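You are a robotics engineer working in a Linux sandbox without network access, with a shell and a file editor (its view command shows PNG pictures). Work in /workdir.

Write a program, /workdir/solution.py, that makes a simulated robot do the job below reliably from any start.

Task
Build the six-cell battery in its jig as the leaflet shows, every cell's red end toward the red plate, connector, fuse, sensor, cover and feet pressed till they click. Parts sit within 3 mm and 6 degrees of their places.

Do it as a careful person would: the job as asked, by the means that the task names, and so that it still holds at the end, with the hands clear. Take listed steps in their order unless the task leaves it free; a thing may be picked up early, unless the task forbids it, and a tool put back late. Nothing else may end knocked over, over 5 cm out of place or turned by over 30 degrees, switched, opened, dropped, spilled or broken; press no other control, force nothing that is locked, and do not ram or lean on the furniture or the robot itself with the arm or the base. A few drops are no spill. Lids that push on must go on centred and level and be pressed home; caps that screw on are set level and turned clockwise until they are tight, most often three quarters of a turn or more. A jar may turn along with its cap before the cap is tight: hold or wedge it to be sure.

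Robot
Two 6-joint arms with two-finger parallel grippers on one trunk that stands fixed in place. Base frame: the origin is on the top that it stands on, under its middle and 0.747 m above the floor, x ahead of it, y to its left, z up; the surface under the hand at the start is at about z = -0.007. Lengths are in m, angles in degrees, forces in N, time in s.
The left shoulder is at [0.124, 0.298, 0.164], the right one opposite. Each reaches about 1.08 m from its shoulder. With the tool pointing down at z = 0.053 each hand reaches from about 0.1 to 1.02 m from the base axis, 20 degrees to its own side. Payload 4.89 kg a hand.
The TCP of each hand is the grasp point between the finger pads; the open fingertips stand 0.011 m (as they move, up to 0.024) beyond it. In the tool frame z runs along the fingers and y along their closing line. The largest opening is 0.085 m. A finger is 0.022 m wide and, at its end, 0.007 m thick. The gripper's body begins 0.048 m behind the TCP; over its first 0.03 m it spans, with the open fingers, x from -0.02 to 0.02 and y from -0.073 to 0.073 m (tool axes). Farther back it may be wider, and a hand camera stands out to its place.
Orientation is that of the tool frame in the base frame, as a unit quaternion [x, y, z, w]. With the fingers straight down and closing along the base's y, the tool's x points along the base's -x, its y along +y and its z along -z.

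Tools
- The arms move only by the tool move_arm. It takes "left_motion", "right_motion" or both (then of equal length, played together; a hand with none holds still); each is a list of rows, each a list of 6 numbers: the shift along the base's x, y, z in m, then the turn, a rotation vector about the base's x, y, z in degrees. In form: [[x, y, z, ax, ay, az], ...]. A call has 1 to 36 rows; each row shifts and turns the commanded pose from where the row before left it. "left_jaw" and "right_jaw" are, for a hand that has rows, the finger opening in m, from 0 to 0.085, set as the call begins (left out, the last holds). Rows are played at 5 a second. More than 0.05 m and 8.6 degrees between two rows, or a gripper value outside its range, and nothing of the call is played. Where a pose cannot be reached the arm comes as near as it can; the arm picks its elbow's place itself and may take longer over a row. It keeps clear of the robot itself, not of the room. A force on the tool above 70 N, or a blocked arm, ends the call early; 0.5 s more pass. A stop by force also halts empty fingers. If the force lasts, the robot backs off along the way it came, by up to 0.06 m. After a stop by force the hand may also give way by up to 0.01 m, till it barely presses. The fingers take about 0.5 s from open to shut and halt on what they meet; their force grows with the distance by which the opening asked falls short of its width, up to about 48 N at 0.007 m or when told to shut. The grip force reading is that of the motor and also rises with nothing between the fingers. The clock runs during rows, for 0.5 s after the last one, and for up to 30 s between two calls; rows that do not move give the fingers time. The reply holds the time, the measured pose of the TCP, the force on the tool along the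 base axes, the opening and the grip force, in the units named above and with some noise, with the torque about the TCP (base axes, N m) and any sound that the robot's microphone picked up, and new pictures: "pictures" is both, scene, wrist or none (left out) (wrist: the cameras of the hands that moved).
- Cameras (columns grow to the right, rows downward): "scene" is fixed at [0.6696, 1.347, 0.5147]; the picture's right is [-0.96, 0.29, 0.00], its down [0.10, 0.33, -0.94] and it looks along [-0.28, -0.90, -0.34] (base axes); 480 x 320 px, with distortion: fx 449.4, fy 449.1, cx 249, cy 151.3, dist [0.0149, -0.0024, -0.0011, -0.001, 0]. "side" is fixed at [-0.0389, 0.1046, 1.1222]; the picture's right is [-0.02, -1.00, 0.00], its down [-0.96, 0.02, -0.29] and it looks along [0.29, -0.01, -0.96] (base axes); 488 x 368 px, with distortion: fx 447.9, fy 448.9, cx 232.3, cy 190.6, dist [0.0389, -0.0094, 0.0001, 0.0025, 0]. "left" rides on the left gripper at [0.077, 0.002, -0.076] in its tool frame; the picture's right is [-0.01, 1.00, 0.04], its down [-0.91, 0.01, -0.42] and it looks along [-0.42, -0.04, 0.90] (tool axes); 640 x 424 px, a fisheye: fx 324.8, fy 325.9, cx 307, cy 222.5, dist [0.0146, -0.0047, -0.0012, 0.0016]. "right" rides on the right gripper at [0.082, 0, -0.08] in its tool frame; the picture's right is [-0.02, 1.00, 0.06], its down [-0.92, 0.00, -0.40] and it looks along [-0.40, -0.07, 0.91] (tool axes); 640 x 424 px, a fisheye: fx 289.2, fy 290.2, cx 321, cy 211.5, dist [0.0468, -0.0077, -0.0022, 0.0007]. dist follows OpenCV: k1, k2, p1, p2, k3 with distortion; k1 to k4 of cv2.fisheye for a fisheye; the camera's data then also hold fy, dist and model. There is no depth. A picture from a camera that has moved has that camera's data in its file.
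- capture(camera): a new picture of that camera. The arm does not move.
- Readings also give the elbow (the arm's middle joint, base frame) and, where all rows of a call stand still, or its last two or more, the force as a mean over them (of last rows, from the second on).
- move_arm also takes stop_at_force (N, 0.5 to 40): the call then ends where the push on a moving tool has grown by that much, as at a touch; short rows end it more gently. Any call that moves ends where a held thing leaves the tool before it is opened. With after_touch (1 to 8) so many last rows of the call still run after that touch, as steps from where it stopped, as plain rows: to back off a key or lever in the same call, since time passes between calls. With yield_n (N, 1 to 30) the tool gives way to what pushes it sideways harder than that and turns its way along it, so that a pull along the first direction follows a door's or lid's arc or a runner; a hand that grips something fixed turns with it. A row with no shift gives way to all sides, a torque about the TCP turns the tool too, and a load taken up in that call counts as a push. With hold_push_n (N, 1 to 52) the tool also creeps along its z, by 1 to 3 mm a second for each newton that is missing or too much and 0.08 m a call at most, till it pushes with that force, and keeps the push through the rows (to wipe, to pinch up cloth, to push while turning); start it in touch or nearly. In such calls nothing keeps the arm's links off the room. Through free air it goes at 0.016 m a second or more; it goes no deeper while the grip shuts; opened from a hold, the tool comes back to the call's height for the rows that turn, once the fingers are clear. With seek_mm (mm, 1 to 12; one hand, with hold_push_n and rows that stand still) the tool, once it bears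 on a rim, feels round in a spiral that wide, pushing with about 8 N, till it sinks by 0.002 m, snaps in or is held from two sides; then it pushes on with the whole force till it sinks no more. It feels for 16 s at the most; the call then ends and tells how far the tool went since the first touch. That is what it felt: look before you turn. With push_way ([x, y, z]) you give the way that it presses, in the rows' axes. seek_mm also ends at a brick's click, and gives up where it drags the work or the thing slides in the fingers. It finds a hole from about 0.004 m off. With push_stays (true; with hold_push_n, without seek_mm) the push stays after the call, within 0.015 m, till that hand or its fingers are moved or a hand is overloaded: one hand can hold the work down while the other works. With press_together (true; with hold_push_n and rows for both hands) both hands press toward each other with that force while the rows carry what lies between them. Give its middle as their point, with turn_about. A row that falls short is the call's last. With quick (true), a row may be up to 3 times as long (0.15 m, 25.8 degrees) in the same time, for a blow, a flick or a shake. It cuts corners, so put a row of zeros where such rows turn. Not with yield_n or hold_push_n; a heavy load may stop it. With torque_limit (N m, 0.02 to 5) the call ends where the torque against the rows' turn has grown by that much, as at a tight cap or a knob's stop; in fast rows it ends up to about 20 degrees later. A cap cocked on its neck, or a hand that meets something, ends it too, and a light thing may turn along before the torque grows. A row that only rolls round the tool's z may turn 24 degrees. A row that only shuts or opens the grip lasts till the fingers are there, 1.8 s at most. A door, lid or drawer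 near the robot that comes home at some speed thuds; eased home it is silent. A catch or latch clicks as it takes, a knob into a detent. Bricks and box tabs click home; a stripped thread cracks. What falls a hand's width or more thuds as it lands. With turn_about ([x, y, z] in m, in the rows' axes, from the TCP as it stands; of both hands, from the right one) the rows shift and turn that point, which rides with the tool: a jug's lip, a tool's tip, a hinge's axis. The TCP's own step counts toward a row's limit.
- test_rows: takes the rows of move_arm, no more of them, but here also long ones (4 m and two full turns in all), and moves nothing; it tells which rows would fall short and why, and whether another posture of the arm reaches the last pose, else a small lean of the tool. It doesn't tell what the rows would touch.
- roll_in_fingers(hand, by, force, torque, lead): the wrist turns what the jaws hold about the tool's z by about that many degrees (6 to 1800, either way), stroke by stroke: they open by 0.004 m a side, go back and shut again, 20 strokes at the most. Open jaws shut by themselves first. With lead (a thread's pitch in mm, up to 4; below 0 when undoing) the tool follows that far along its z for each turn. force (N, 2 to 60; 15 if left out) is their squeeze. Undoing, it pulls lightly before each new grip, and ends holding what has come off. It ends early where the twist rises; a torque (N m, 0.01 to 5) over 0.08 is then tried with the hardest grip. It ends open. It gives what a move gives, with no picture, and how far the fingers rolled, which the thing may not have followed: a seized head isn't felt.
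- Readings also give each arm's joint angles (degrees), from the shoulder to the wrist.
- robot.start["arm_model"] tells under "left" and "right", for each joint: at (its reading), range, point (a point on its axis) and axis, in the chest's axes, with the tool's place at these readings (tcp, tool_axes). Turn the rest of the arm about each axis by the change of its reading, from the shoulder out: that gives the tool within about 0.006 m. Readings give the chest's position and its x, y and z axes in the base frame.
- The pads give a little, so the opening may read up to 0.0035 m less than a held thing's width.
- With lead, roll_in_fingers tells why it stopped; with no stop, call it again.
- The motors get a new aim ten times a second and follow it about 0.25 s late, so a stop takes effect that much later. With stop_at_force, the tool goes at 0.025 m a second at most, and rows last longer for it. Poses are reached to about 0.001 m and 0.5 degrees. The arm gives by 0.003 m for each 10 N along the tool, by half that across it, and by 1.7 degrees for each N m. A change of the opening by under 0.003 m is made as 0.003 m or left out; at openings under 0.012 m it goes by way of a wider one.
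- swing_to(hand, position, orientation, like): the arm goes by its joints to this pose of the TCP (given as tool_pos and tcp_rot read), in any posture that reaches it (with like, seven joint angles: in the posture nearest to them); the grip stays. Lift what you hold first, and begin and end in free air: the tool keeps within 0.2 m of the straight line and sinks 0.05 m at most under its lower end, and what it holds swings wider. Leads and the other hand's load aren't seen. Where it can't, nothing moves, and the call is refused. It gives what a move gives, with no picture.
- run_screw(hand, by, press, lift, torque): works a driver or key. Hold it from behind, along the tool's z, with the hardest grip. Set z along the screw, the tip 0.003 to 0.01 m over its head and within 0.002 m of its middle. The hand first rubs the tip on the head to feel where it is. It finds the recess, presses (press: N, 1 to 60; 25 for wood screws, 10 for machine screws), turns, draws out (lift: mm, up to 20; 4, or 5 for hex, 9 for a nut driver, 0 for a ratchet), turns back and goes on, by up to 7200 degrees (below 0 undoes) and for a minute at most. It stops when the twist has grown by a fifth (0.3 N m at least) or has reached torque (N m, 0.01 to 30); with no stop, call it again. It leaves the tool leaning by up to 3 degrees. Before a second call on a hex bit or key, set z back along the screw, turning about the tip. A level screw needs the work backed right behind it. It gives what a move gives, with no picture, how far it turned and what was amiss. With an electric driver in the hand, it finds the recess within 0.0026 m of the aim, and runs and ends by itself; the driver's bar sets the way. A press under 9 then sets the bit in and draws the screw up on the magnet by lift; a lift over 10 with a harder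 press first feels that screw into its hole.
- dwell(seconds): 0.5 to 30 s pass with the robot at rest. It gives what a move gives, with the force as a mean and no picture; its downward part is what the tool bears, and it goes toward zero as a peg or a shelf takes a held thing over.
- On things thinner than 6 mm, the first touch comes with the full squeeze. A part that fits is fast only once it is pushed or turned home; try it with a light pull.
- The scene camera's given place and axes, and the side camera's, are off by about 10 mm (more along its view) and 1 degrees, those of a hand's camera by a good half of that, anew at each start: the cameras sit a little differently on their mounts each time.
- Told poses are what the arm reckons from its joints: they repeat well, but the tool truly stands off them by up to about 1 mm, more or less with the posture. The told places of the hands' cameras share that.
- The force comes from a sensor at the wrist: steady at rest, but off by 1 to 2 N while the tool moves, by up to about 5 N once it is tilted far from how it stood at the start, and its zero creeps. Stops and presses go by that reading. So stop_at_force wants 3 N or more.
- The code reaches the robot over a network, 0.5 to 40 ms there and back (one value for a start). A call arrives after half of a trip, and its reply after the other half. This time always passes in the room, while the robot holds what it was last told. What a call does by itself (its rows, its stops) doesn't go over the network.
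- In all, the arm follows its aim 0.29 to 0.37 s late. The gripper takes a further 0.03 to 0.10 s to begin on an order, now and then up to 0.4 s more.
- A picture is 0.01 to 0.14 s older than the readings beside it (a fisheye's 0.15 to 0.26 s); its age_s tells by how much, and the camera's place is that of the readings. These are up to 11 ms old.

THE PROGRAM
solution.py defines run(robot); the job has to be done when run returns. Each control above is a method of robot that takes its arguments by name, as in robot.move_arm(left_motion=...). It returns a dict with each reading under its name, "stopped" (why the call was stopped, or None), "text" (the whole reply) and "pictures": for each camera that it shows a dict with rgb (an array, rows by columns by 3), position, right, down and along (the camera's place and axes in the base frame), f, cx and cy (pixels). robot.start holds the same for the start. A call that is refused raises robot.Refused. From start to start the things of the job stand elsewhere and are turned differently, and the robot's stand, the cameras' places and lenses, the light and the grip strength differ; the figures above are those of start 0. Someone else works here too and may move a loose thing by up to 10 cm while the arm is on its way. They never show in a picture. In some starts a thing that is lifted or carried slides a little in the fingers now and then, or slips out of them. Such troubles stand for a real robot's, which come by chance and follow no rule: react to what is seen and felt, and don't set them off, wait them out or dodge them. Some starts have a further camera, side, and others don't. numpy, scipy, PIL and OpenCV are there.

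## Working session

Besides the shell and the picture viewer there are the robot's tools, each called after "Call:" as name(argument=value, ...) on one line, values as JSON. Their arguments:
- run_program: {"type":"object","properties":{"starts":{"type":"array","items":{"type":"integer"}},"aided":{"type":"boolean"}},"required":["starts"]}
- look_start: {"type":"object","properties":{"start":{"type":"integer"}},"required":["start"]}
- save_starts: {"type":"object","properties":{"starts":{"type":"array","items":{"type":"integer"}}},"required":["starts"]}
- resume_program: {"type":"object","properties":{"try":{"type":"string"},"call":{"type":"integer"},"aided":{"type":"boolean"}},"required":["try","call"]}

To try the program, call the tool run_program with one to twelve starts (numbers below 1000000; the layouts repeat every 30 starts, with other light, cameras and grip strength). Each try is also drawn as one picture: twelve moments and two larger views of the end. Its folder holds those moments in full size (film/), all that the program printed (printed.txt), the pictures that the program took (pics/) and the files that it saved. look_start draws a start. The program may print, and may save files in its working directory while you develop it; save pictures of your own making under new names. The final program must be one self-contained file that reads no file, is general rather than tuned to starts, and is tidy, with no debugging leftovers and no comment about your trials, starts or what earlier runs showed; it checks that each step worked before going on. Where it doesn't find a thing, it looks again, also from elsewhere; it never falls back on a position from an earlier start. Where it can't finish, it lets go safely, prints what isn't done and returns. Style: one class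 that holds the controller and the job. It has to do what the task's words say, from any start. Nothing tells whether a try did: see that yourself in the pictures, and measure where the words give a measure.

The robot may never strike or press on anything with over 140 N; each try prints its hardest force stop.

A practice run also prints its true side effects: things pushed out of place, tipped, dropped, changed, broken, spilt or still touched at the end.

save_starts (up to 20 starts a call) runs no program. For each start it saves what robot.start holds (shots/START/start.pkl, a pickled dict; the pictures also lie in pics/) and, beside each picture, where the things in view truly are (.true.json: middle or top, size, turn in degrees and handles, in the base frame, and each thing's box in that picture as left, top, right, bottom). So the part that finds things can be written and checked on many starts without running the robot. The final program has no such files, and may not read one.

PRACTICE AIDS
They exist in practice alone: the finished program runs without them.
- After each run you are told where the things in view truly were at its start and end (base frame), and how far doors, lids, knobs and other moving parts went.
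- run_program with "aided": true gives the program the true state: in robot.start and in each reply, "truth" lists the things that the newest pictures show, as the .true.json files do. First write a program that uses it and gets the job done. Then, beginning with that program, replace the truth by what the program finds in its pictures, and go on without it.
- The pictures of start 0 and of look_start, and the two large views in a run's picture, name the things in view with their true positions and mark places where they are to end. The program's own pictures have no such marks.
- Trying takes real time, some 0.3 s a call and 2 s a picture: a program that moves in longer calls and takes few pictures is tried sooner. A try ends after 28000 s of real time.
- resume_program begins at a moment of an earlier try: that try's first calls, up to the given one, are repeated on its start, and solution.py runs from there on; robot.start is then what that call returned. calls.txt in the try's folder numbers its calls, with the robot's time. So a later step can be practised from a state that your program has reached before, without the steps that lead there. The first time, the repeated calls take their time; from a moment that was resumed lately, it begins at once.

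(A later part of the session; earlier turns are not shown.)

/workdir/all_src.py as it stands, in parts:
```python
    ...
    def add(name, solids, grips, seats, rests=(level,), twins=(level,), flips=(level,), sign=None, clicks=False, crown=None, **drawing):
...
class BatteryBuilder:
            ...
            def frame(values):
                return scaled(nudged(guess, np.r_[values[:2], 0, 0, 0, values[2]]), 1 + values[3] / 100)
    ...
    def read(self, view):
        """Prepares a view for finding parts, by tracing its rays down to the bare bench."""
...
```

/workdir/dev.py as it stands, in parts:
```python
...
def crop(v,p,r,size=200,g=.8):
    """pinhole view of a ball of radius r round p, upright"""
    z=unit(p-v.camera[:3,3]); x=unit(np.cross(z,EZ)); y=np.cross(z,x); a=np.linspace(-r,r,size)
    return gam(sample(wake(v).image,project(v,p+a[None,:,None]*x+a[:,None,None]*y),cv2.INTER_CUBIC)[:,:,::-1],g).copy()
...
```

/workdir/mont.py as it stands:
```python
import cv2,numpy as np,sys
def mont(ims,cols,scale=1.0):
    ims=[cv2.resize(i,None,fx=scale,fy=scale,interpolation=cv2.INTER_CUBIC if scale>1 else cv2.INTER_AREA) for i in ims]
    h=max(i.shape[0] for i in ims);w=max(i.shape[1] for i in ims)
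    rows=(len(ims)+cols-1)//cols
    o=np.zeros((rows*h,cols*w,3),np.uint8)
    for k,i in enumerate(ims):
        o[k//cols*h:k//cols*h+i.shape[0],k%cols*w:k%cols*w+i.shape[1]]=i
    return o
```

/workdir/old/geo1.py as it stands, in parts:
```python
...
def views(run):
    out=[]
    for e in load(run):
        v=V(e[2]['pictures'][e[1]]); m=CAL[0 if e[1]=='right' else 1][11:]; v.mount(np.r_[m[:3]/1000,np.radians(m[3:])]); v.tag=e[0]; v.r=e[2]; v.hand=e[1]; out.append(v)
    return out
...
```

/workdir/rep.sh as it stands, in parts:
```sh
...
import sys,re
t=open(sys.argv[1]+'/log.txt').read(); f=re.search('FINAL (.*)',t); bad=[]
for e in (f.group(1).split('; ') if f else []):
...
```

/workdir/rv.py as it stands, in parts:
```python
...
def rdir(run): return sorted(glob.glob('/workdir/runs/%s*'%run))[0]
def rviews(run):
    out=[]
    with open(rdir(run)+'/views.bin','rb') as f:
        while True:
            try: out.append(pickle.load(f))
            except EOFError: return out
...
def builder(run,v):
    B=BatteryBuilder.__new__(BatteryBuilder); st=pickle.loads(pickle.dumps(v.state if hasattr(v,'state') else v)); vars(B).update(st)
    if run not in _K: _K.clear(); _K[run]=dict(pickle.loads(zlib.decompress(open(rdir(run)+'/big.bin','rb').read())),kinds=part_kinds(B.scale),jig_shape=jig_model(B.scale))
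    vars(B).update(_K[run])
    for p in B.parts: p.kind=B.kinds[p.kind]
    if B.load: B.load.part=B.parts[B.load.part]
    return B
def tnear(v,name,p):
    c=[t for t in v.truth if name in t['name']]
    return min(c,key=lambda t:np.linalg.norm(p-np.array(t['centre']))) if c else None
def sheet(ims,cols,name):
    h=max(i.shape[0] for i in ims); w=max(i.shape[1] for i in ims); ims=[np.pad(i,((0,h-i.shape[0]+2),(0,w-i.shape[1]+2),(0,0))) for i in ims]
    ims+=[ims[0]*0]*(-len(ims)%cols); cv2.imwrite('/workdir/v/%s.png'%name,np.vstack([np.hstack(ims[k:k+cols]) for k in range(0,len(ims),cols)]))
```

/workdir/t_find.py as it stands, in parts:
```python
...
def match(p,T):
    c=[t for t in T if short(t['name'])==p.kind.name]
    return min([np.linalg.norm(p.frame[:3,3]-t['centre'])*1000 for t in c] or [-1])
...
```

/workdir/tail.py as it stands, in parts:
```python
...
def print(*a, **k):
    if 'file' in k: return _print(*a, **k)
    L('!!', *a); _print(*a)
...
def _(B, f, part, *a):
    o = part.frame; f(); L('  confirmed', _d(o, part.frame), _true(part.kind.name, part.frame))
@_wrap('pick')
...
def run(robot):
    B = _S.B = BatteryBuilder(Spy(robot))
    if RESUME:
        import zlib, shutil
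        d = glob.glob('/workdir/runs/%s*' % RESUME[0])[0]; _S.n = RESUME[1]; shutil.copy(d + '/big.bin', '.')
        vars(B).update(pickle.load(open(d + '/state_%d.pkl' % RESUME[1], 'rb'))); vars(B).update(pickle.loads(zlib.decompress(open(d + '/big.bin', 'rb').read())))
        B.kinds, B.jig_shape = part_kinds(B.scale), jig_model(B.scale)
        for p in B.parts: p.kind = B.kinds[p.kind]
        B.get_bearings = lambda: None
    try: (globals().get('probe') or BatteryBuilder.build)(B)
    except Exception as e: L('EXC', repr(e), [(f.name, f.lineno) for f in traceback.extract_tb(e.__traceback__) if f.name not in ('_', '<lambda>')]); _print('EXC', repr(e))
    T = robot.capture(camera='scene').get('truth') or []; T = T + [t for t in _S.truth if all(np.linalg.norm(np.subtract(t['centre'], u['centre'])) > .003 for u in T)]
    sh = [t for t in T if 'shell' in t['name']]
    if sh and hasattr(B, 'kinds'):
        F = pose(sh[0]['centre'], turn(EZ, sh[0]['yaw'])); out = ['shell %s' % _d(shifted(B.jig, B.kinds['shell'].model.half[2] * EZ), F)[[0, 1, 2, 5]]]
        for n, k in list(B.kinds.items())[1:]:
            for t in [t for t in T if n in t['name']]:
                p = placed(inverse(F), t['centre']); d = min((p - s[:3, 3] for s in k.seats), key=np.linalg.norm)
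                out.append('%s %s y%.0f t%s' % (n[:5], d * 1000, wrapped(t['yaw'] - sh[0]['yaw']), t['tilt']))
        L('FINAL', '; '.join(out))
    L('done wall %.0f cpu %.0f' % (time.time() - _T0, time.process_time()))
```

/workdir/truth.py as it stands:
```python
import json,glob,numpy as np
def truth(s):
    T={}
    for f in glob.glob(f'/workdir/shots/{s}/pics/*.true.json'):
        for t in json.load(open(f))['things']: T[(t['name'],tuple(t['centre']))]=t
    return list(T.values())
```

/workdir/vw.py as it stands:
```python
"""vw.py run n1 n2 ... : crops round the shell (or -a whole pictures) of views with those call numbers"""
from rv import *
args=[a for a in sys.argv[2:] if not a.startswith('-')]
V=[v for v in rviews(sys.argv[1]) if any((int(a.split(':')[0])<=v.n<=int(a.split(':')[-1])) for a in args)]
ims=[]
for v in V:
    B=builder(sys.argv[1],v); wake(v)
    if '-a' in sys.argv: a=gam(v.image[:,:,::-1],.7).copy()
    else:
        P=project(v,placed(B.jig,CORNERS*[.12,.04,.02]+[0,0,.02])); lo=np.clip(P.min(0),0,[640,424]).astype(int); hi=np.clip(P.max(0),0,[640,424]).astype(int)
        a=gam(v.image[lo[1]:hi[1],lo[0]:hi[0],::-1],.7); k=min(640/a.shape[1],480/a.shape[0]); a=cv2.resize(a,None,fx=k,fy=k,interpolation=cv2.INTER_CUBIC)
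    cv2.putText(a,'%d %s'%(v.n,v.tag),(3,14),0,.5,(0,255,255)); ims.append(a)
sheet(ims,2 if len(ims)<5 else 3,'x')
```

View /workdir/v/x.png

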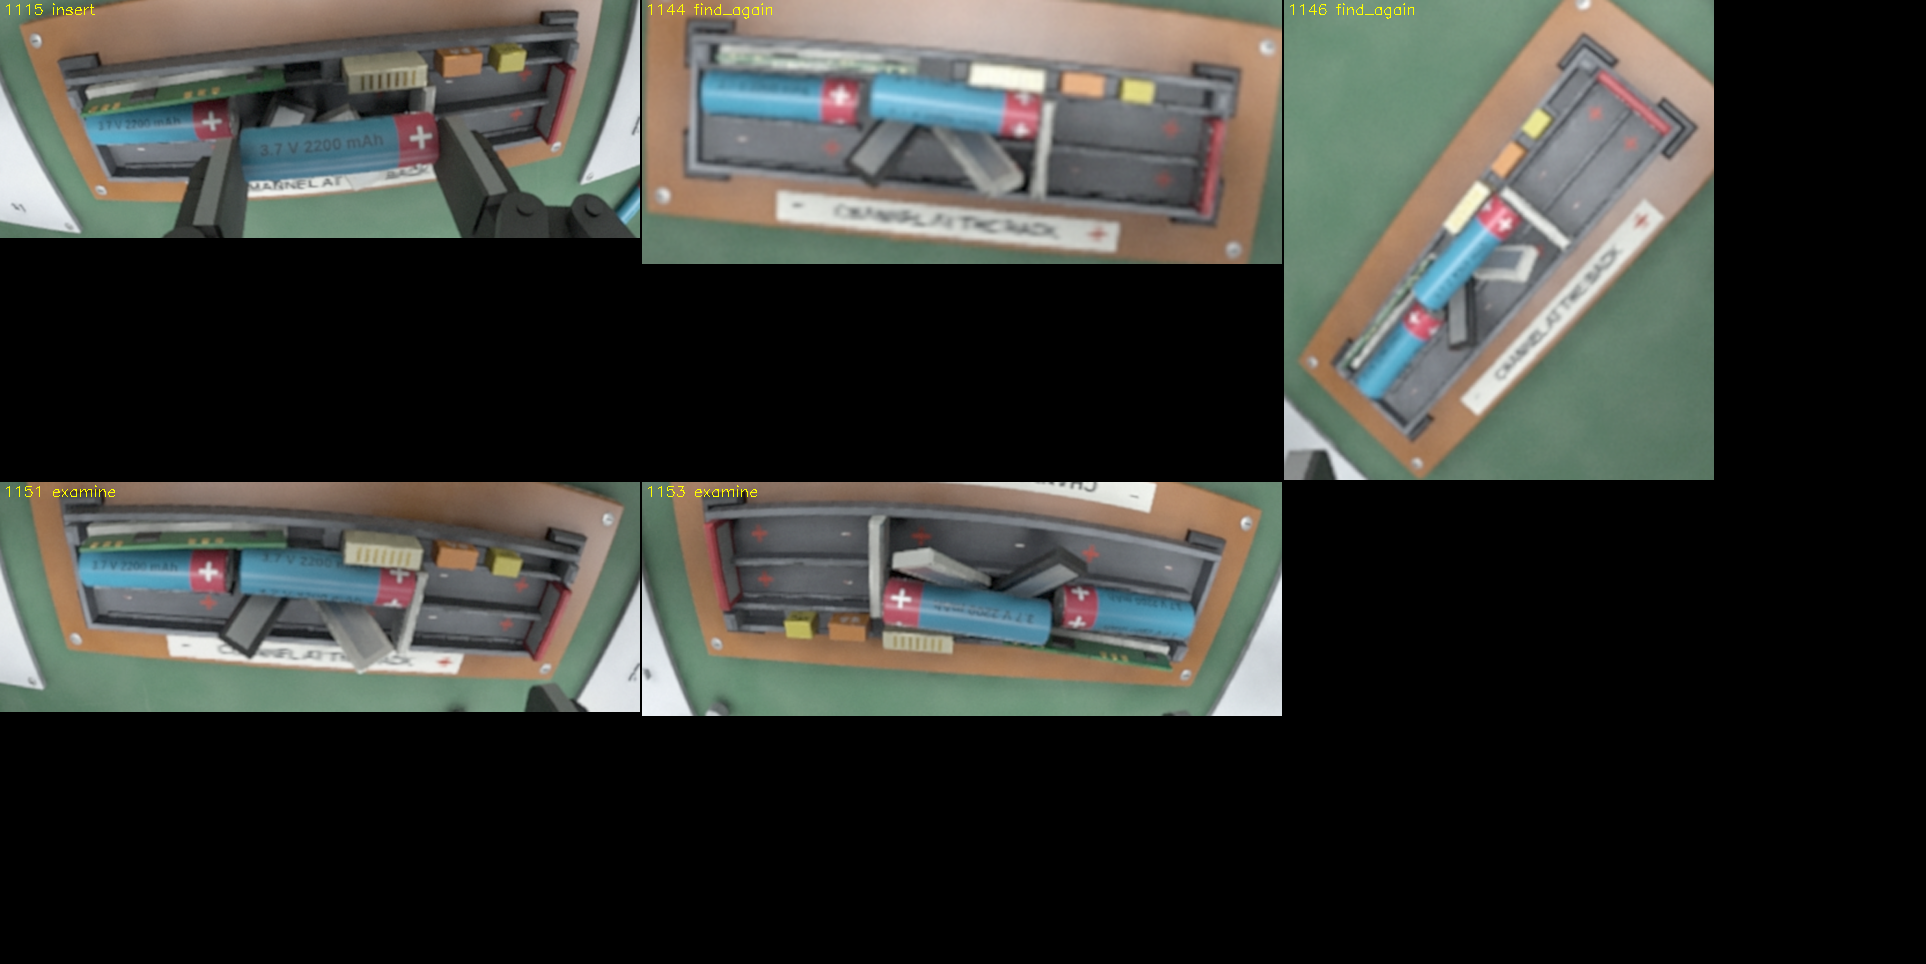

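```bash
cd /workdir && python vw.py 015_start36 408 594 645:647 750 316
```

```text
(no output)
```

View /workdir/v/x.png

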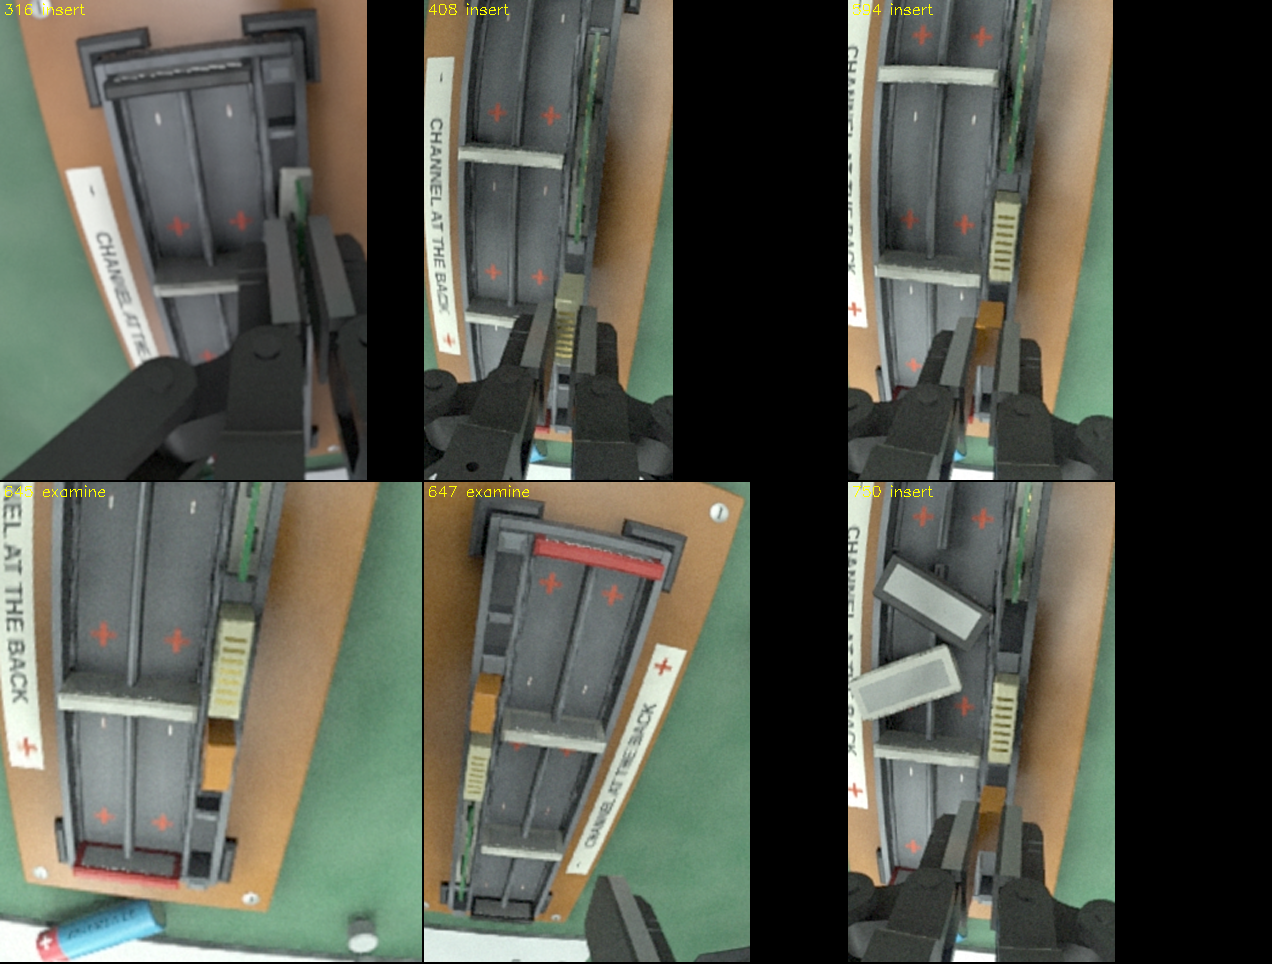

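```bash
cd /workdir && cat > lg.sh <<'E'
#!/bin/bash
# lg.sh run from to : log lines between call numbers (press lines squeezed)
python - "$@" <<'P'
import sys,re,glob
a,b=int(sys.argv[2]),int(sys.argv[3]); out=[]; pr=False
for l in open(glob.glob('/workdir/runs/%s*'%sys.argv[1])[0]+'/log.txt'):
    w=l.split()
    if not a<=int(w[0])<=b: continue
    m=re.match(r'\d+ \d+s +[lr] \[(\S+) (\S+) (\S+)\] F \[(\S+) (\S+) (\S+)\] open \S+ *$',l)
    if m:
        t='%s@%s(%s,%s)'%(m[6],m[3],m[4],m[5])
        if pr: out[-1]+=' '+t
        else: out.append(w[0]+' '+t)
        pr=True; continue
    pr=False
    if '-q' in sys.argv and ('_jaw' in l or 'confirmed' in l or ' jig ' in l): continue
    out.append((w[0]+' '+' '.join(w[2:])).replace('it sank and bears again, or is held from two sides','SANK').replace('tool went since the first touch','went')[:200])
print('\n'.join(out))
P
E
chmod +x lg.sh; grep -n "== conn" runs/015_start33/log.txt | head -4 | cut -c1-60; ./lg.sh 015_start33 0 9999 -q | awk '/== board/{f=1} f' | head -60 | cut -c1-170
```

```text
109:351 513s == connector [349.2 -189.2 -0.7] wall 659
118:373 545s == connector [405.5 34.2 -0.7] wall 687
127:396 578s == connector [440.9 69.7 5.4] wall 715
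153:461 656s == connector [281.7 -41 24.1] wall 810
289 == board [294.4 -386.4 10] wall 576
293 examined up [0.1 0.9 -0.4] est-true [-0.1 0.7 -1.8] yaw 2 tilt 0
293 plan right seat None w 75/85 tilt 23>35 tip [-0 4.6 1] [403.2 24.5 -1.5]
299 lower None err [-0.1 0.1 -0.2]
306 load [3.1 0 0.1 -0 -2.2 0] sup 0.34 est-true [0.4 2.9 -3.5] yaw 5 tilt 13
308 lower 4.6 err [0.2 -0.2 4.6]
308 !! board: something lies where the board was to go
312 load [3.2 -0 -0.1 0.2 -0.4 -0.3] sup 0.5 est-true [3.2 5.5 -3.2] yaw 5 tilt 2
314 lower None err [0.6 0.2 -0.9]
317 == board [293.9 -385.5 8.2] wall 612
321 examined up [-0 -0 1] est-true [-0.3 -0.1 0] yaw 180 tilt 0
321 plan right seat 0 w 3/15 tilt 0>0 tip [-20 0 1.4] [295.7 15.7 16.3]
327 lower None err [-0.1 0.3 -0.4]
335 load [0.2 -0 -0 -0 -0.1 0] sup 0.36 est-true [1.6 -1 0.3] yaw -176 tilt 1
339 lower 8.1 err [0.4 0.2 8.1]
340 r push_n 8 eek_mm 2.5 [299.7 36 42.6] F [-1 0 1] open 3.6/38 SANK {'the right went': [-0.0008, -0.0001, -0.0076]}
349 lower -0.6 err [0.3 -0.3 -0.6]
351 == connector [349.2 -189.2 -0.7] wall 659
355 examined up [-0 1 0] est-true [0 0.3 -0.7] yaw -0 tilt 90
355 plan right seat None w 26/38 tilt 0>0 tip [0 -2.3 -0] [405.5 34.2 -0.7]
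361 lower -2.0 err [-0.2 0.2 -2]
368 load [-0.2 -0 0.2 -0 0.1 -0] sup 0.81 est-true [0 -0.6 0.1] yaw -0 tilt 90
370 lower 0.4 err [0.1 0.4 0.4]
373 == connector [405.5 34.2 -0.7] wall 687
377 examined up [-0 1 -0] est-true [-0.5 -0.4 -0.7] yaw -1 tilt 90
377 plan right seat None w 26/38 tilt 45>45 tip [-0 5.3 -0.4] [405.5 34.2 5.4]
383 lower -1.2 err [-0.2 -0 -1.2]
390 r [404.8 -12.4 87.4] F [2 2 2] open 17.3/0 the held thing left the tool
390 !! connector: the right arm stopped short: stopped in row 13 (right hand): the held thing left the tool; the commanded pose is now the measured one
396 stock conne [440 69] 0.69 MISSING []
396 == connector [440.9 69.7 5.4] wall 715
400 examined up [0 0 1] est-true [35 34.6 5.4] yaw 60 tilt 90
400 plan right seat 0 w 7/19 tilt 0>0 tip [0 0 1.8] [281.6 -39.8 17.7]
406 lower None err [0.3 0.6 0.1]
414 load [-0.3 -0 -0.1 0 -0.5 -0] sup 0.69 est-true [0.1 0.3 -0.7] yaw -180 tilt 179
418 lower 5.8 err [0.3 0.2 5.8]
419 r push_n 22 eek_mm 2.5 [282.1 -40.4 43.3] F [-1 2 2] open 7.2/42 SANK {'the right went': [0.0004, -0.0013, 0.0002]}
428 lower -0.4 err [-0.1 0.1 -0.4]
432 16@51.5(-4,-2) 25@51.4(-5,-4) 28@51(-6,-4) 33@50.9(-7,-5) 38@50.9(-8,-6) 41@50.8(-7,-6) 46@50.7(-8,-7) 52@50.7(-11,-9) 58@50.6(-12,-10) 60@50.6(-12,-10) 66@50.5(-14,-
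458 stock conne [281 -41] 0.38 MISSING []
458 !! connector: the connector isn't home in its seat
461 == connector [281.7 -41 24.1] wall 810
467 examined up [0 -0.1 1] est-true [-1.2 0.3 -1] yaw -180 tilt 180
473 lower -0.2 err [0.4 0.2 -0.2]
477 16@51.5(-4,-2) 25@51.4(-5,-4) 28@51.3(-6,-5) 33@50.9(-7,-6) 39@50.9(-8,-7) 42@50.8(-9,-7) 47@50.8(-10,-8) 53@50.7(-10,-9) 58@50.7(-9,-10) 61@50.6(-12,-11) 66@50.6(-13
503 stock conne [281 -40] 0.28 MISSING []
503 !! connector: the connector isn't home in its seat
506 == connector [281.9 -40.9 24.8] wall 864
512 examined up [0 0 1] est-true [0.2 -0.7 1.4] yaw 180 tilt 180
518 lower -0.4 err [0.4 0.4 -0.4]
522 16@51.3(-1,-2) 24@51(-3,-3) 27@51(-5,-1) 33@50.9(-6,-2) 37@50.8(-5,-2) 40@50.8(-6,-3) 46@50.8(-7,-4) 52@50.7(-8,-5) 57@50.7(-9,-6) 60@50.6(-9,-6) 65@50.6(-10,-7)
548 stock conne [282 -41] 0.39 MISSING []
548 !! connector: the connector isn't home in its seat
551 == connector [282.1 -41.3 24.1] wall 910
557 examined up [-0 1 -0.1] est-true [3.7 -0.9 2.9] yaw 0 tilt 180
557 plan right seat None w 26/38 tilt 52>45 tip [-0 1.8 1.8] [405.5 34.2 5.4]
563 stock conne [282 -39] 0.39 MISSING []
563 !! connector: the connector has moved
566 == connector [282.2 -39.5 23.3] wall 934
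570 examined up [-0 -0.1 1] est-true [-1 0.5 1.8] yaw -0 tilt 180
```

```bash
cd /workdir && ./lg.sh 015_start34 0 9999 -q | awk '/== board/{f=1} f' | head -110 | cut -c1-170
```

```text
271 == board [430.8 -582.7 19.7] wall 547
277 examined up [0.1 1 -0.1] est-true [-2.3 13.2 -5.2] yaw 180 tilt 8
277 plan right seat 0 w 19/31 tilt 7>45 tip [32.2 -4.9 0.3] [472.2 -55.7 83]
283 stock MISSING ['board']
283 !! board: the board has moved
318 stock board [430 -582] 0.13 MISSING []
318 == board [430.5 -582.1 19.7] wall 611
322 examined up [-0 1 -0.1] est-true [3.9 -4.3 -5.7] yaw 176 tilt 8
322 plan right seat 0 w 19/31 tilt 1>45 tip [32.2 -4.8 0.7] [472.2 -55.7 83]
328 stock MISSING ['board']
328 !! board: the board has moved
363 stock board [430 -582] 0.15 MISSING []
363 == board [430.9 -582.9 19.9] wall 674
367 examined up [0 1 -0.2] est-true [6.9 -2.3 -6.6] yaw -177 tilt 8
367 plan right seat 0 w 19/31 tilt 20>57 tip [23.6 -0.9 0.2] [472.2 -55.7 83]
373 stock board [267 -434] 0.27 MISSING []
373 !! board: the board has moved
376 == board [267.2 -434.6 8] wall 700
384 stock MISSING ['board']
384 !! board: the board wasn't where it had been seen
419 stock board [278 -445] 0.17 MISSING []
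419 == board [278.2 -445.5 13.8] wall 758
427 stock MISSING ['board']
427 !! board: the board wasn't where it had been seen
462 stock board [430 -584] 0.15 MISSING []
462 == board [430.3 -584.4 15.1] wall 834
466 examined up [-0.2 0 1] est-true [1.1 -0.1 0.6] yaw 1 tilt 8
466 plan right seat 0 w 3/15 tilt 9>0 tip [-8 0 2.6] [364 -106.6 20.3]
472 lower None err [-0.3 -0.1 0.1]
480 load [0.4 0.3 0.1 0 0 0.1] sup 0.71 est-true [0.4 -0 0.2] yaw -1 tilt 1
484 lower None err [0.3 0.4 0.4]
493 lower -0.1 err [0.5 0.1 -0.1]
495 == connector [180.3 -75.9 2.2] wall 875
499 examined up [-0 1 0] est-true [0.2 0.5 0.2] yaw 0 tilt 90
499 plan left seat None w 30/42 tilt 45>45 tip [-0 4.2 -1.5] [577.3 46.3 9.2]
507 lower -1.7 err [0.7 -0.2 -1.7]
514 load [0.1 -0 -0.2 0 1.8 -0] sup 0.77 est-true [0.7 0.2 -0] yaw 0 tilt 0
516 lower 0.1 err [0.4 0.3 0.1]
519 == connector [577.3 46.3 9.2] wall 904
523 examined up [-0 0 1] est-true [-0.1 -0.2 0.2] yaw -180 tilt 0
523 plan right seat 0 w 8/20 tilt 15>15 tip [-0.7 0 5] [365.8 -172.4 21.9]
533 lower None err [0.1 0.3 -0.1]
541 load [-0.1 -0 -0 -0 0.2 0] sup 0.69 est-true [0.7 1 0.2] yaw -180 tilt 1
545 lower 7.1 err [0.5 0.5 7.1]
546 r push_n 22 eek_mm 2.5 [364.4 -175.6 56] F [-0 0 0] open 8.4/80 SANK {'the right went': [-0.0019, 0.0014, -0.0016]}
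551 load [0.1 0 -0.1 0 0.5 0] sup 0.82 est-true [0.1 1 0.8] yaw 180 tilt 1
555 lower 5.9 err [0.2 0.1 5.9]
556 r push_n 22 eek_mm 2.5 [364.7 -174.6 55.7] F [-0 0 0] open 8.4/80 SANK {'the right went': [-0.0017, 0.003, -0.0005]}
561 load [-0.3 0 -0 0 -0.8 0] sup 0.86 est-true [0.8 0.4 -0.1] yaw -180 tilt 1
565 lower 5.4 err [0.4 -0.1 5.4]
566 r push_n 22 eek_mm 2.5 [365.5 -176.2 55.2] F [-1 1 1] open 8.4/80 SANK {'the right went': [-0.0012, 0.0004, -0.0002]}
568 !! connector: the connector didn't go into its seat
574 r [562.1 46.8 90.7] F [0 -0 -0] open 8.8/80 {'heard': 'thud'}
574 load [0.6 -0 0 0 1.1 -0] sup 0.49 est-true [0.1 -0.4 0.6] yaw 179 tilt 6
576 lower 13.4 err [-0.5 -0.2 13.4]
578 lower 13.4 err [0 -0.3 13.4]
585 stock conne [583 48] 0.44 MISSING []
585 == connector [583.8 48.8 12] wall 1013
589 examined up [0.1 -0.1 1] est-true [-0.5 -0.4 -3.5] yaw -168 tilt 39
589 plan right seat 0 w 30/42 tilt 9>0 tip [0 0 8.2] [365.4 -172.3 21.9]
595 lower None err [0.1 -0.1 0.3]
596 !! connector: the fingers didn't close on the connector
599 == connector [582.6 47.8 11.5] wall 1028
603 examined up [-0 -0 1] est-true [-2.4 1.3 -5.8] yaw 174 tilt 40
603 plan left seat 0 w 8/20 tilt 15>15 tip [1.3 0 5] [365.4 -172.3 21.9]
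611 lower None err [-0.1 -0.1 0.2]
621 load [-2.1 -0 0 0 -1 -0] sup 0.63 est-true [0.9 -3.1 -6.8] yaw 180 tilt 40
625 lower None err [-0.2 -0.1 -0.3]
634 lower None err [0.3 -0.2 -2.9]
642 stock conne [364 -180] 0.33 MISSING []
642 !! connector: the connector isn't home in its seat
645 == connector [364.9 -181 30.3] wall 1069
649 examined up [0 1 0.1] est-true [3.2 1.7 4.7] yaw 12 tilt 0
649 plan left seat None w 30/42 tilt 48>37 tip [-0 1 7.9] [577.3 46.3 9.2]
655 stock conne [364 -179] 0.37 MISSING []
655 !! connector: the connector has moved
658 == connector [364.6 -179.7 30.6] wall 1088
662 examined up [-0 1 0] est-true [3.5 2.4 3.9] yaw 12 tilt 0
662 plan right seat None w 30/42 tilt 44>45 tip [-0 0.2 8.7] [206.2 -34 9.2]
670 stock conne [364 -181] 0.44 MISSING []
670 !! connector: the connector has moved
673 == connector [364.9 -181.7 30] wall 1108
681 stock conne [364 -180] 0.36 MISSING []
681 !! connector: the connector wasn't where it had been seen
684 == connector [364.5 -180.7 29.8] wall 1123
692 stock conne [363 -183] 0.39 MISSING []
692 !! connector: the connector wasn't where it had been seen
695 == connector [363.7 -183.1 34.5] wall 1136
699 examined up [-0.1 0 1] est-true [1.3 -5 9.7] yaw -179 tilt 0
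699 plan right seat 0 w 8/20 tilt 3>0 tip [0 0 4.2] [365.3 -172.3 21.9]
705 lower None err [-0 0.3 0.1]
706 !! connector: the fingers didn't close on the connector
709 == connector [365.2 -186.5 29.7] wall 1150
717 stock conne [364 -180] 0.35 MISSING []
717 !! connector: the connector wasn't where it had been seen
720 == connector [364.9 -180.3 29.6] wall 1163
728 stock conne [363 -183] 0.36 MISSING []
728 !! connector: the connector wasn't where it had been seen
731 == connector [363.6 -183.3 35.1] wall 1178
735 examined up [0.1 0.1 1] est-true [1.1 8 7.9] yaw 180 tilt 0
741 lower -2.4 err [0.3 0 -2.4]
743 8@54.9(-2,-1) 17@54.9(-4,-2) 26@54.9(-5,-3) 27@54.8(-5,-3) 33@54.8(-5,-4) 39@54.8(-6,-4) 45@55(-7,-5) 50@55(-8,-4) 52@55(-8,-6) 58@55(-8,-3) 63@54.9(-8,-4)
769 stock conne [365 -178] 0.39 MISSING []
769 !! connector: the connector isn't home in its seat
772 == connector [365.2 -178.9 31.8] wall 1205
780 stock conne [363 -180] 0.35 MISSING []
780 !! connector: the connector wasn't where it had been seen
783 == connector [363.3 -180.3 30.6] wall 1218
791 stock conne [364 -179] 0.36 MISSING []
791 !! connector: the connector wasn't where it had been seen
```

```bash
cd /workdir && ./lg.sh 015_start44 0 290 -q | cut -c1-230 | head -70
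```

```text
50 stock cover [315 627] 0.82; shell [253 490] 0.61; cell [163 -131] 0.73; cell [433 -315] 0.69; cell [393 141] 0.67; cell [141 -9] 0.68; cell [499 -240] 0.65; cell [261 -16] 0.52; plus [218 656] 0.63
50 == shell [253.3 490.6 15.5] wall 329
56 examined up [0 -0 1] est-true [0.2 0.2 0.5] yaw 0 tilt 0
56 plan right seat 0 w 63/75 tilt 15>15 tip [-1.6 0 -6] [275.9 183.1 19.5]
61 test right hand would fall short: row 1 (row 1: the arm would meet the other arm; short by 0.014 m and 0.0 degrees; no clear posture reaches the last pose from here; it does with the tool turned by
61 !! shell: the right arm can't go that way
64 == shell [253 490.9 15.5] wall 365
68 examined up [-0 -0 1] est-true [0 -0 0.5] yaw 0 tilt 0
68 plan right seat 0 w 63/75 tilt 15>15 tip [-1.2 0 -4.6] [275.9 183.1 19.5]
73 test right hand would fall short: row 1 (row 1: the arm would meet the other arm; short by 0.012 m and 0.0 degrees; no clear posture reaches the last pose from here; it does with the tool turned by
73 !! shell: the right arm can't go that way
76 == shell [253.2 491.3 15.5] wall 379
80 examined up [0 0 1] est-true [-2.1 7.2 0.5] yaw 0 tilt 0
80 plan right seat 0 w 63/75 tilt 0>0 tip [45 0 -5.4] [275.9 183.1 19.5]
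86 lower None err [-0.1 -0.2 0.2]
89 !! shell: there is no free way for the right arm
93 load [-8.4 -0.1 -0.4 -0.2 -0.1 0] sup 0.61 est-true [0.1 0.5 1.5] yaw -0 tilt 0
94 test right hand would fall short: row 2 (row 2: the arm would meet the robot's body; short by 0.016 m and 0.0 degrees; no clear posture reaches the last pose from here; it does with the tool turned
96 lower None err [0 0.3 0.3]
115 stock shell [252 490] 0.63 MISSING []
115 == shell [253 490.5 15.5] wall 456
119 examined up [0 -0 1] est-true [-0 -0.5 0.5] yaw 0 tilt 0
119 plan right seat 0 w 63/75 tilt 0>0 tip [45 0 -5.4] [275.9 183.1 19.5]
119 !! shell: there is no free way for the right arm
122 == shell [253 490.5 15.5] wall 468
126 examined up [-0 -0 1] est-true [-0.3 -0.2 0.5] yaw 0 tilt 0
126 plan right seat 0 w 63/75 tilt 0>0 tip [45 -0 -5.4] [275.9 183.1 19.5]
126 !! shell: there is no free way for the right arm
129 == shell [252.7 490.8 15.5] wall 477
133 examined up [0 -0 1] est-true [0 -0.3 0.5] yaw 0 tilt 0
133 plan right seat 0 w 63/75 tilt 15>15 tip [-1.6 0 -6] [275.9 183.1 19.5]
140 test right hand would fall short: row 1 (row 1: the arm would meet the other arm; short by 0.013 m and 0.0 degrees; no clear posture reaches the last pose from here; it does with the tool turned b
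140 !! shell: the right arm can't go that way
143 == shell [253.3 490.8 15.5] wall 492
149 examined up [-0 0 1] est-true [0 0 0.5] yaw 0 tilt 0
149 plan right seat 0 w 63/75 tilt 15>15 tip [-1.6 0 -6] [275.9 183.1 19.5]
154 test right hand would fall short: row 1 (row 1: the arm would meet the other arm; short by 0.013 m and 0.0 degrees; no clear posture reaches the last pose from here; it does with the tool turned b
154 !! shell: the right arm can't go that way
157 == shell [253.2 490.9 15.5] wall 505
165 examined up [0 -0 1] est-true [-0.2 -0.5 0.5] yaw 0 tilt 0
165 plan left seat 0 w 63/75 tilt 30>30 tip [50.5 0 -2.6] [275.9 183.1 19.5]
171 lower None err [-0.2 -0.1 -0]
179 load [0 -0 -0.4 -0.3 0 0.1] sup 0.68 est-true [-0.7 0.1 1.1] yaw -0 tilt 0
183 lower 0.8 err [0.3 0.1 0.8]
192 lower 0.8 err [0.4 -0.5 0.8]
194 == minus plate [97.7 600 14] wall 539
198 examined up [-0 0 1] est-true [-0.3 -0.4 -1] yaw 90 tilt 0
198 plan left seat None w 5/17 tilt 30>30 tip [-6.3 0 -1] [567.3 17.1 8.4]
204 lower None err [0.4 0 0]
213 load [0.1 0 0.1 -0 0 0] sup 0.72 est-true [-0.1 -0 -0.2] yaw 90 tilt 0
215 lower None err [-0.1 0 -1.2]
218 == minus plate [567.3 17.1 8.4] wall 577
222 examined up [-0.1 0 1] est-true [0.5 0.2 0.2] yaw -92 tilt 0
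222 plan left seat 0 w 5/17 tilt 18>15 tip [5 0 3] [246.2 294.9 21.1]
228 lower None err [-0 -0.1 -0.2]
236 load [-0.4 0.1 -0 0 0.6 0.1] sup 0.66 est-true [-0.1 0.1 0.2] yaw -90 tilt 3
240 lower None err [-0.5 -0.3 0.2]
248 test left hand would fall short: row 1 (row 1: the arm would meet the robot's body; short by 0.015 m and 0.0 degrees; no clear posture reaches the last pose from here; it does with the tool turned
248 !! minus plate: the left arm can't go that way
251 == minus plate [246.7 294.8 21.1] wall 607
259 stock minus [180 82] 0.32 MISSING []
259 !! minus plate: the minus plate wasn't where it had been seen
262 == minus plate [180.2 82.5 9.2] wall 624
270 stock MISSING ['minus plate']
270 !! minus plate: the minus plate wasn't where it had been seen
```

```bash
cd /workdir && grep -h "test " runs/015_*/log.txt | sed 's/^[0-9]* [0-9]*s *test //' | cut -c1-130; ./lg.sh 015_start48 0 9999 -q | awk '/== cell/{f=1} f' | grep -v "test " | head -56 | cut -c1-150;  ./lg.sh 015_start51 0 9999 -q | awk '/== sens/{f=1} f' | head -20 | cut -c1-170
```

```text
left hand would fall short: row 2, 3, 4, 5, 6, 7, 8, 9, 10, 11, 12, 13, 14, 15, 16, 17, 18, 19, 20, 21, 22, 23, 24, 28, 29, 30, 31
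left hand would fall short: row 24 (row 24: the arm would meet the robot's body; short by 0.016 m and 1.0 degrees; no clear postur
left hand would fall short: row 27 (row 27: the arm would meet the other arm; short by 0.006 m and 1.0 degrees; no clear posture r
left hand would fall short: row 9 (row 9: the arm would meet the robot's body; short by 0.003 m and 7.0 degrees; no clear posture 
left hand would fall short: row 17, 18, 19 (row 17: the arm would meet the other arm; short by 0.001 m and 5.0 degrees; no clear p
right hand would fall short: row 1 (row 1: the arm would meet the other arm; short by 0.014 m and 0.0 degrees; no clear posture re
right hand would fall short: row 1 (row 1: the arm would meet the other arm; short by 0.012 m and 0.0 degrees; no clear posture re
right hand would fall short: row 2 (row 2: the arm would meet the robot's body; short by 0.016 m and 0.0 degrees; no clear posture
right hand would fall short: row 1 (row 1: the arm would meet the other arm; short by 0.013 m and 0.0 degrees; no clear posture re
right hand would fall short: row 1 (row 1: the arm would meet the other arm; short by 0.013 m and 0.0 degrees; no clear posture re
left hand would fall short: row 1 (row 1: the arm would meet the robot's body; short by 0.015 m and 0.0 degrees; no clear posture 
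left hand would fall short: row 3 (row 3: the arm would meet the robot's body; short by 0.02 m and 4.0 degrees; another posture of
left hand would fall short: row 1 (row 1: the arm would meet the robot's body; short by 0.035 m and 2.0 degrees; no clear posture 
right hand would fall short: row 2 (row 2: the arm would meet the robot's body; short by 0.024 m and 0.0 degrees; no clear posture
left hand would fall short: row 1 (row 1: the arm would meet the robot's body; short by 0.012 m and 2.0 degrees; no clear posture 
left hand would fall short: row 1 (row 1: the arm would meet the robot's body; short by 0.021 m and 1.0 degrees; no clear posture 
right hand would fall short: row 1 (row 1: the arm would meet the robot's body; short by 0.013 m and 2.0 degrees; no clear posture
right hand would fall short: row 2 (row 2: the arm would meet the robot's body; short by 0.023 m and 0.0 degrees; no clear posture
right hand would fall short: row 1 (row 1: the arm would meet the other arm; short by 0.004 m and 0.0 degrees; no clear posture re
605 == cell [171.4 -370.3 9.8] wall 1001
605 plan left seat 0 w 63/75 tilt 15>0 tip [-0 0.2 0.9] [330.1 14.5 16.4]
610 !! cell: the left arm can't go that way
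613 == cell [416.5 -250.7 9.6] wall 1012
617 examined up [0 -0.1 1] est-true [-0.3 0 0.4] yaw 0 tilt 0
617 plan right seat 0 w 63/75 tilt 4>0 tip [0 0 0.7] [330.1 14.5 16.4]
625 lower None err [0.5 0.3 0.4]
633 load [-0.6 -0.2 0.3 -0.1 0.3 0] sup 0.83 est-true [-0.6 -0.2 0.3] yaw -0 tilt 4
637 lower None err [0.2 0.6 -0.1]
646 lower -0.7 err [0.1 0.6 -0.7]
648 == cell [172.4 -368.3 9.8] wall 1048
654 examined up [0 -0 1] est-true [-0.6 0.6 2.8] yaw 1 tilt 6
654 plan right seat 1 w 63/75 tilt 37>7 tip [0 -1.2 1.7] [322.8 -54.1 16.4]
662 lower None err [0.2 0.3 -0.1]
663 !! cell: the fingers didn't close on the cell
666 == cell [173 -367.1 9.8] wall 1071
672 examined up [0 0 1] est-true [-0.3 0.2 2.5] yaw 1 tilt 13
672 plan right seat 1 w 63/75 tilt 37>7 tip [0 -1.2 1.7] [322.8 -54.1 16.4]
677 !! cell: the right arm can't go that way
680 == cell [165.7 -369.7 9.5] wall 1088
684 examined up [-0 -0 1] est-true [-0.7 -0.6 2.5] yaw 1 tilt 13
684 plan left seat 1 w 63/75 tilt 37>7 tip [-0 0.6 4.1] [322.8 -54.1 16.4]
689 !! cell: the left arm can't go that way
692 == cell [166.7 -367.7 9.5] wall 1103
700 examined up [0 -0 1] est-true [-0.3 -0.1 2.8] yaw 1 tilt 13
700 plan left seat 1 w 63/75 tilt 37>7 tip [-0 0.6 4.1] [322.8 -54.1 16.4]
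703 !! cell: the left arm can't go that way
706 == cell [166 -369.6 9.8] wall 1119
712 examined up [0 0 1] est-true [-0.3 0.3 2.8] yaw 0 tilt 13
712 plan right seat 1 w 63/75 tilt 37>7 tip [0 -1.2 1.7] [322.8 -54.1 16.4]
717 !! cell: the right arm can't go that way
720 == cell [167.4 -366 9.8] wall 1136
726 examined up [0 0 1] est-true [-0.3 -0.1 2.5] yaw 0 tilt 13
726 plan right seat 1 w 63/75 tilt 37>7 tip [0 -1.2 1.7] [322.8 -54.1 16.4]
731 !! cell: the right arm can't go that way
734 == cell [165.7 -369.6 9.5] wall 1153
738 examined up [-0 -0 1] est-true [-0.6 -0.6 2.8] yaw 2 tilt 13
738 plan right seat 1 w 63/75 tilt 60>15 tip [-0 1.5 3.2] [322.8 -54.1 16.4]
744 lower None err [0.6 1.1 2]
745 !! cell: the fingers didn't close on the cell
748 == cell [166.2 -368.7 9.8] wall 1168
752 examined up [0 -0 1] est-true [-0.5 -0.6 -0.2] yaw -0 tilt 33
752 !! cell: there is no way to take the cell
755 == cell [158.5 -371.6 3.8] wall 1177
759 examined up [0 0 1] est-true [-0.2 -0.6 -0.2] yaw -0 tilt 33
759 !! cell: there is no way to take the cell
762 == cell [158.8 -371.6 3.8] wall 1186
766 examined up [0 -0 1] est-true [-0.2 -0.6 -0.2] yaw -0 tilt 33
766 !! cell: there is no way to take the cell
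769 == cell [158.8 -371.6 3.8] wall 1194
773 examined up [0 0 1] est-true [-0.3 -0.6 -0.2] yaw -0 tilt 33
773 !! cell: there is no way to take the cell
776 == cell [158.7 -371.6 3.8] wall 1202
780 examined up [0 0 1] est-true [-0.2 -0.4 -0.2] yaw -0 tilt 33
780 !! cell: there is no way to take the cell
783 == cell [158.8 -371.4 3.8] wall 1209
436 == sensor [246 -377.5 2.7] wall 790
442 examined up [-0 1 -0] est-true [-0.1 -0.5 -0.3] yaw 2 tilt 90
442 plan left seat None w 11/23 tilt 15>15 tip [0 -0.1 2.1] [187.1 82.6 -3.3]
450 lower None err [0.3 0.1 -0.9]
457 load [-0.6 0 0 0 0.9 0] sup 0.69 est-true [-0 -0.3 -0.5] yaw -0 tilt 90
459 lower 0.6 err [0.1 -0.2 0.6]
462 == sensor [187.1 82.6 -3.3] wall 832
466 examined up [-0 1 0] est-true [-0.3 1 -0.3] yaw -0 tilt 90
466 plan left seat None w 11/23 tilt 53>37 tip [-0 7 -0.7] [187.1 82.6 1.3]
474 lower None err [0 -0.3 0.1]
479 load [0.2 -0 0.1 -0 -1.1 -0] sup 0.76 est-true [0 0.9 -0.4] yaw 0 tilt 1
481 lower 0.8 err [0.1 0.2 0.8]
484 == sensor [187.1 82.6 1.3] wall 863
488 examined up [-0 -0 -1] est-true [-0.5 -0.2 -0.7] yaw 2 tilt 0
488 !! sensor: there is no way to take the sensor
491 == sensor [186.5 81.8 1.3] wall 873
495 examined up [-0 0 -1] est-true [-0.4 -0.5 -0.7] yaw -178 tilt 0
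495 !! sensor: there is no way to take the sensor
498 == sensor [186.6 81.5 1.3] wall 881
502 examined up [-0 0 -1] est-true [-0.5 -0.5 -0.7] yaw -177 tilt 0
```

```bash
cd /workdir
ls runs; du -sh runs; df -h /workdir | tail -1; sed -n 60,100p dev.py; python - <<'E'
from rv import *
V=rviews('015_start51'); print(V[-1].truth[:2], [t for t in V[-1].truth if 'sens' in t['name']])
E
```

```text
003_start0
004_start0
005_start0
006_start0
007_start1
007_start14
007_start7
008_start2
008_start3
008_start4
009_start30
009_start31
010_start32
010_start33
010_start34
010_start35
010_start36
010_start37
010_start38
010_start40
010_start41
011_start30
011_start32
011_start35
012_start30
012_start32
012_start35
013_start30
013_start32
013_start35
014_start32
015_start32
015_start33
015_start34
015_start35
015_start36
015_start42
015_start43
015_start44
015_start47
015_start48
015_start49
015_start51
2.6G	runs
/dev/vda        252G  4.2G   77G   6% /
def wake(v):
    if not hasattr(v,'image'):
        v.image=cv2.imdecode(v.png,1).astype(np.float32); frame_view(v,inverse(v.told)@v.camera)
    return v
def data(s):
    return pickle.load(open(sorted(glob.glob(f'/workdir/runs/*_start{s}/views.pkl'))[0],'rb'))
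DS=(30,31,32,33,34,35,36,37,38,40,41)
def cdata(s):
    """calibrated views; returns jigs per hand, scale, views"""
    m,j,k=pickle.load(open('/workdir/cal3.pkl','rb'))[s]; vs=data(s)[1]
    for v in vs: v.camera=v.told@m[v.hand]
    return j,k,vs
def crop(v,p,r,size=200,g=.8):
    """pinhole view of a ball of radius r round p, upright"""
    z=unit(p-v.camera[:3,3]); x=unit(np.cross(z,EZ)); y=np.cross(z,x); a=np.linspace(-r,r,size)
    return gam(sample(wake(v).image,project(v,p+a[None,:,None]*x+a[:,None,None]*y),cv2.INTER_CUBIC)[:,:,::-1],g).copy()
def closeups(s,name):
    j,k,vs=cdata(s); G={}
    for v in vs:
        if v.tag[0]==name or (len(v.tag)==2 and name in v.tag[0]): G.setdefault(v.tag,[]).append(v)
    return [(min([t for t in w[0].truth if t['name']==tag[0]] or [dict(centre=tag[1],tilt=-1,yaw=0,name=tag[0])],key=lambda t:np.linalg.norm(np.subtract(t['centre'],tag[1]))),w) for tag,w in G.items()]
def groups(name,axes,ok=lambda t:True,starts=DS):
    G=[];F=[]
    for s in starts:
        for t,w in closeups(s,name):
            if len(w)==2 and ok(t): G.append([wake(v) for v in w]); F.append(scaled(pose(t['centre'],turn(EZ,t['yaw'])@axes),SCALES[s%30]))
    return G,F
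def prefit(G,F,m,wins=(6,4,3,2),rot=1.,alts=(np.eye(3),)):
    out=[];S=[]
    for w,f in zip(G,F):
        r=[(fit_edges(lambda p:[(v,v.camera,m,nudged(f@pose(axes=a),p),()) for v in w],[2,2,2,rot,rot,2],wins),a) for a in alts]
        (p,s),a=max(r,key=lambda x:x[0][1].mean()); out.append(nudged(f@pose(axes=a),p)); S.append(s.mean())
    return out,np.array(S)
def mosaic(vs,J,xs,ys,z,power=30):
    X,Y=np.meshgrid(xs,ys); acc=0;W=1e-30
    for v in vs:
        P=placed(J[v.hand],np.stack([X,Y,0*X+z],-1)); uv=project(wake(v),P); d=P-v.camera[:3,3]
        w=np.abs(unit(d)[...,2])**power*sample(v.clear,uv)/dot(d,d)**2; acc=acc+w[...,None]*sample(v.image,uv); W=W+w
    return acc/W[...,None]
[{'name': 'battery shell', 'centre': [0.308, -0.052, 0.012], 'size': [0.214, 0.055, 0.018], 'yaw': -95.0, 'tilt': 0, 'foot_top_z': [0.003, 0.021]}, {'name': 'minus plate', 'centre': [0.311, 0.05, 0.014], 'size': [0.005, 0.038, 0.016], 'yaw': -95.0, 'tilt': 0, 'foot_top_z': [0.006, 0.022]}] [{'name': 'heat sensor', 'centre': [0.187, 0.082, 0.002], 'size': [0.011, 0.008, 0.017], 'yaw': -180.0, 'tilt': 0, 'foot_top_z': [-0.006, 0.01]}]
```

```bash
cd /workdir && cat > ev.py <<'E'
"""events from runs: events(tag, name, runs) yields (run, name, views, truth entry, part index)"""
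from rv import *
import re
def runs(*pre): return [os.path.basename(os.path.dirname(d)) for p in pre for d in sorted(glob.glob('/workdir/runs/%s*/big.bin'%p))]
def events(tags,names,rs):
    for r in rs:
        heads=[(int(m[1]),m[2],np.array(m[3].split(),float)/1000) for m in re.finditer(r'^(\d+) \d+s == ([a-z ]+) \[(.*?)\]',open(rdir(r)+'/log.txt').read(),re.M)]
        if not any(n in h[1] for h in heads for n in names): continue
        V=rviews(r)
        for k,(n0,name,spot) in enumerate(heads):
            n1=heads[k+1][0] if k+1<len(heads) else 1e9
            if not any(n in name for n in names): continue
            w=[v for v in V if n0<v.n<=n1 and v.tag in tags]
            if w:
                c=[(np.linalg.norm(p.frame[:3,3]-spot),i) for i,p in enumerate(w[0].state['parts']) if p.kind==name]
                if c: yield r,name,w,min(c)[1]
E
cat > t1.py <<'E'
from ev import *
ims=[]; seen=set()
for r,name,w,i in events(['examine'],sys.argv[1:],runs('013','015')):
    B=builder(r,w[0]); p=B.parts[i]; t=tnear(w[-1],name,p.frame[:3,3]) or tnear(w[0],name,p.frame[:3,3])
    if not t or len(w)<2: continue
    key=(r,tuple(np.round(np.array(t['centre'])/.004)),t['tilt']//30)
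    if key in seen: continue
    seen.add(key)
    a=np.hstack([crop(v,np.array(t['centre']),p.kind.model.half.max()*1.5,96) for v in w[:2]]); cv2.putText(a,'%s %d t%d'%(r[-2:],w[0].n,t['tilt']),(2,10),0,.35,(255,255,255)); ims.append(a)
sheet(ims[:42],7,'x')
E
python t1.py sensor fuse
```

```text
(no output)
```

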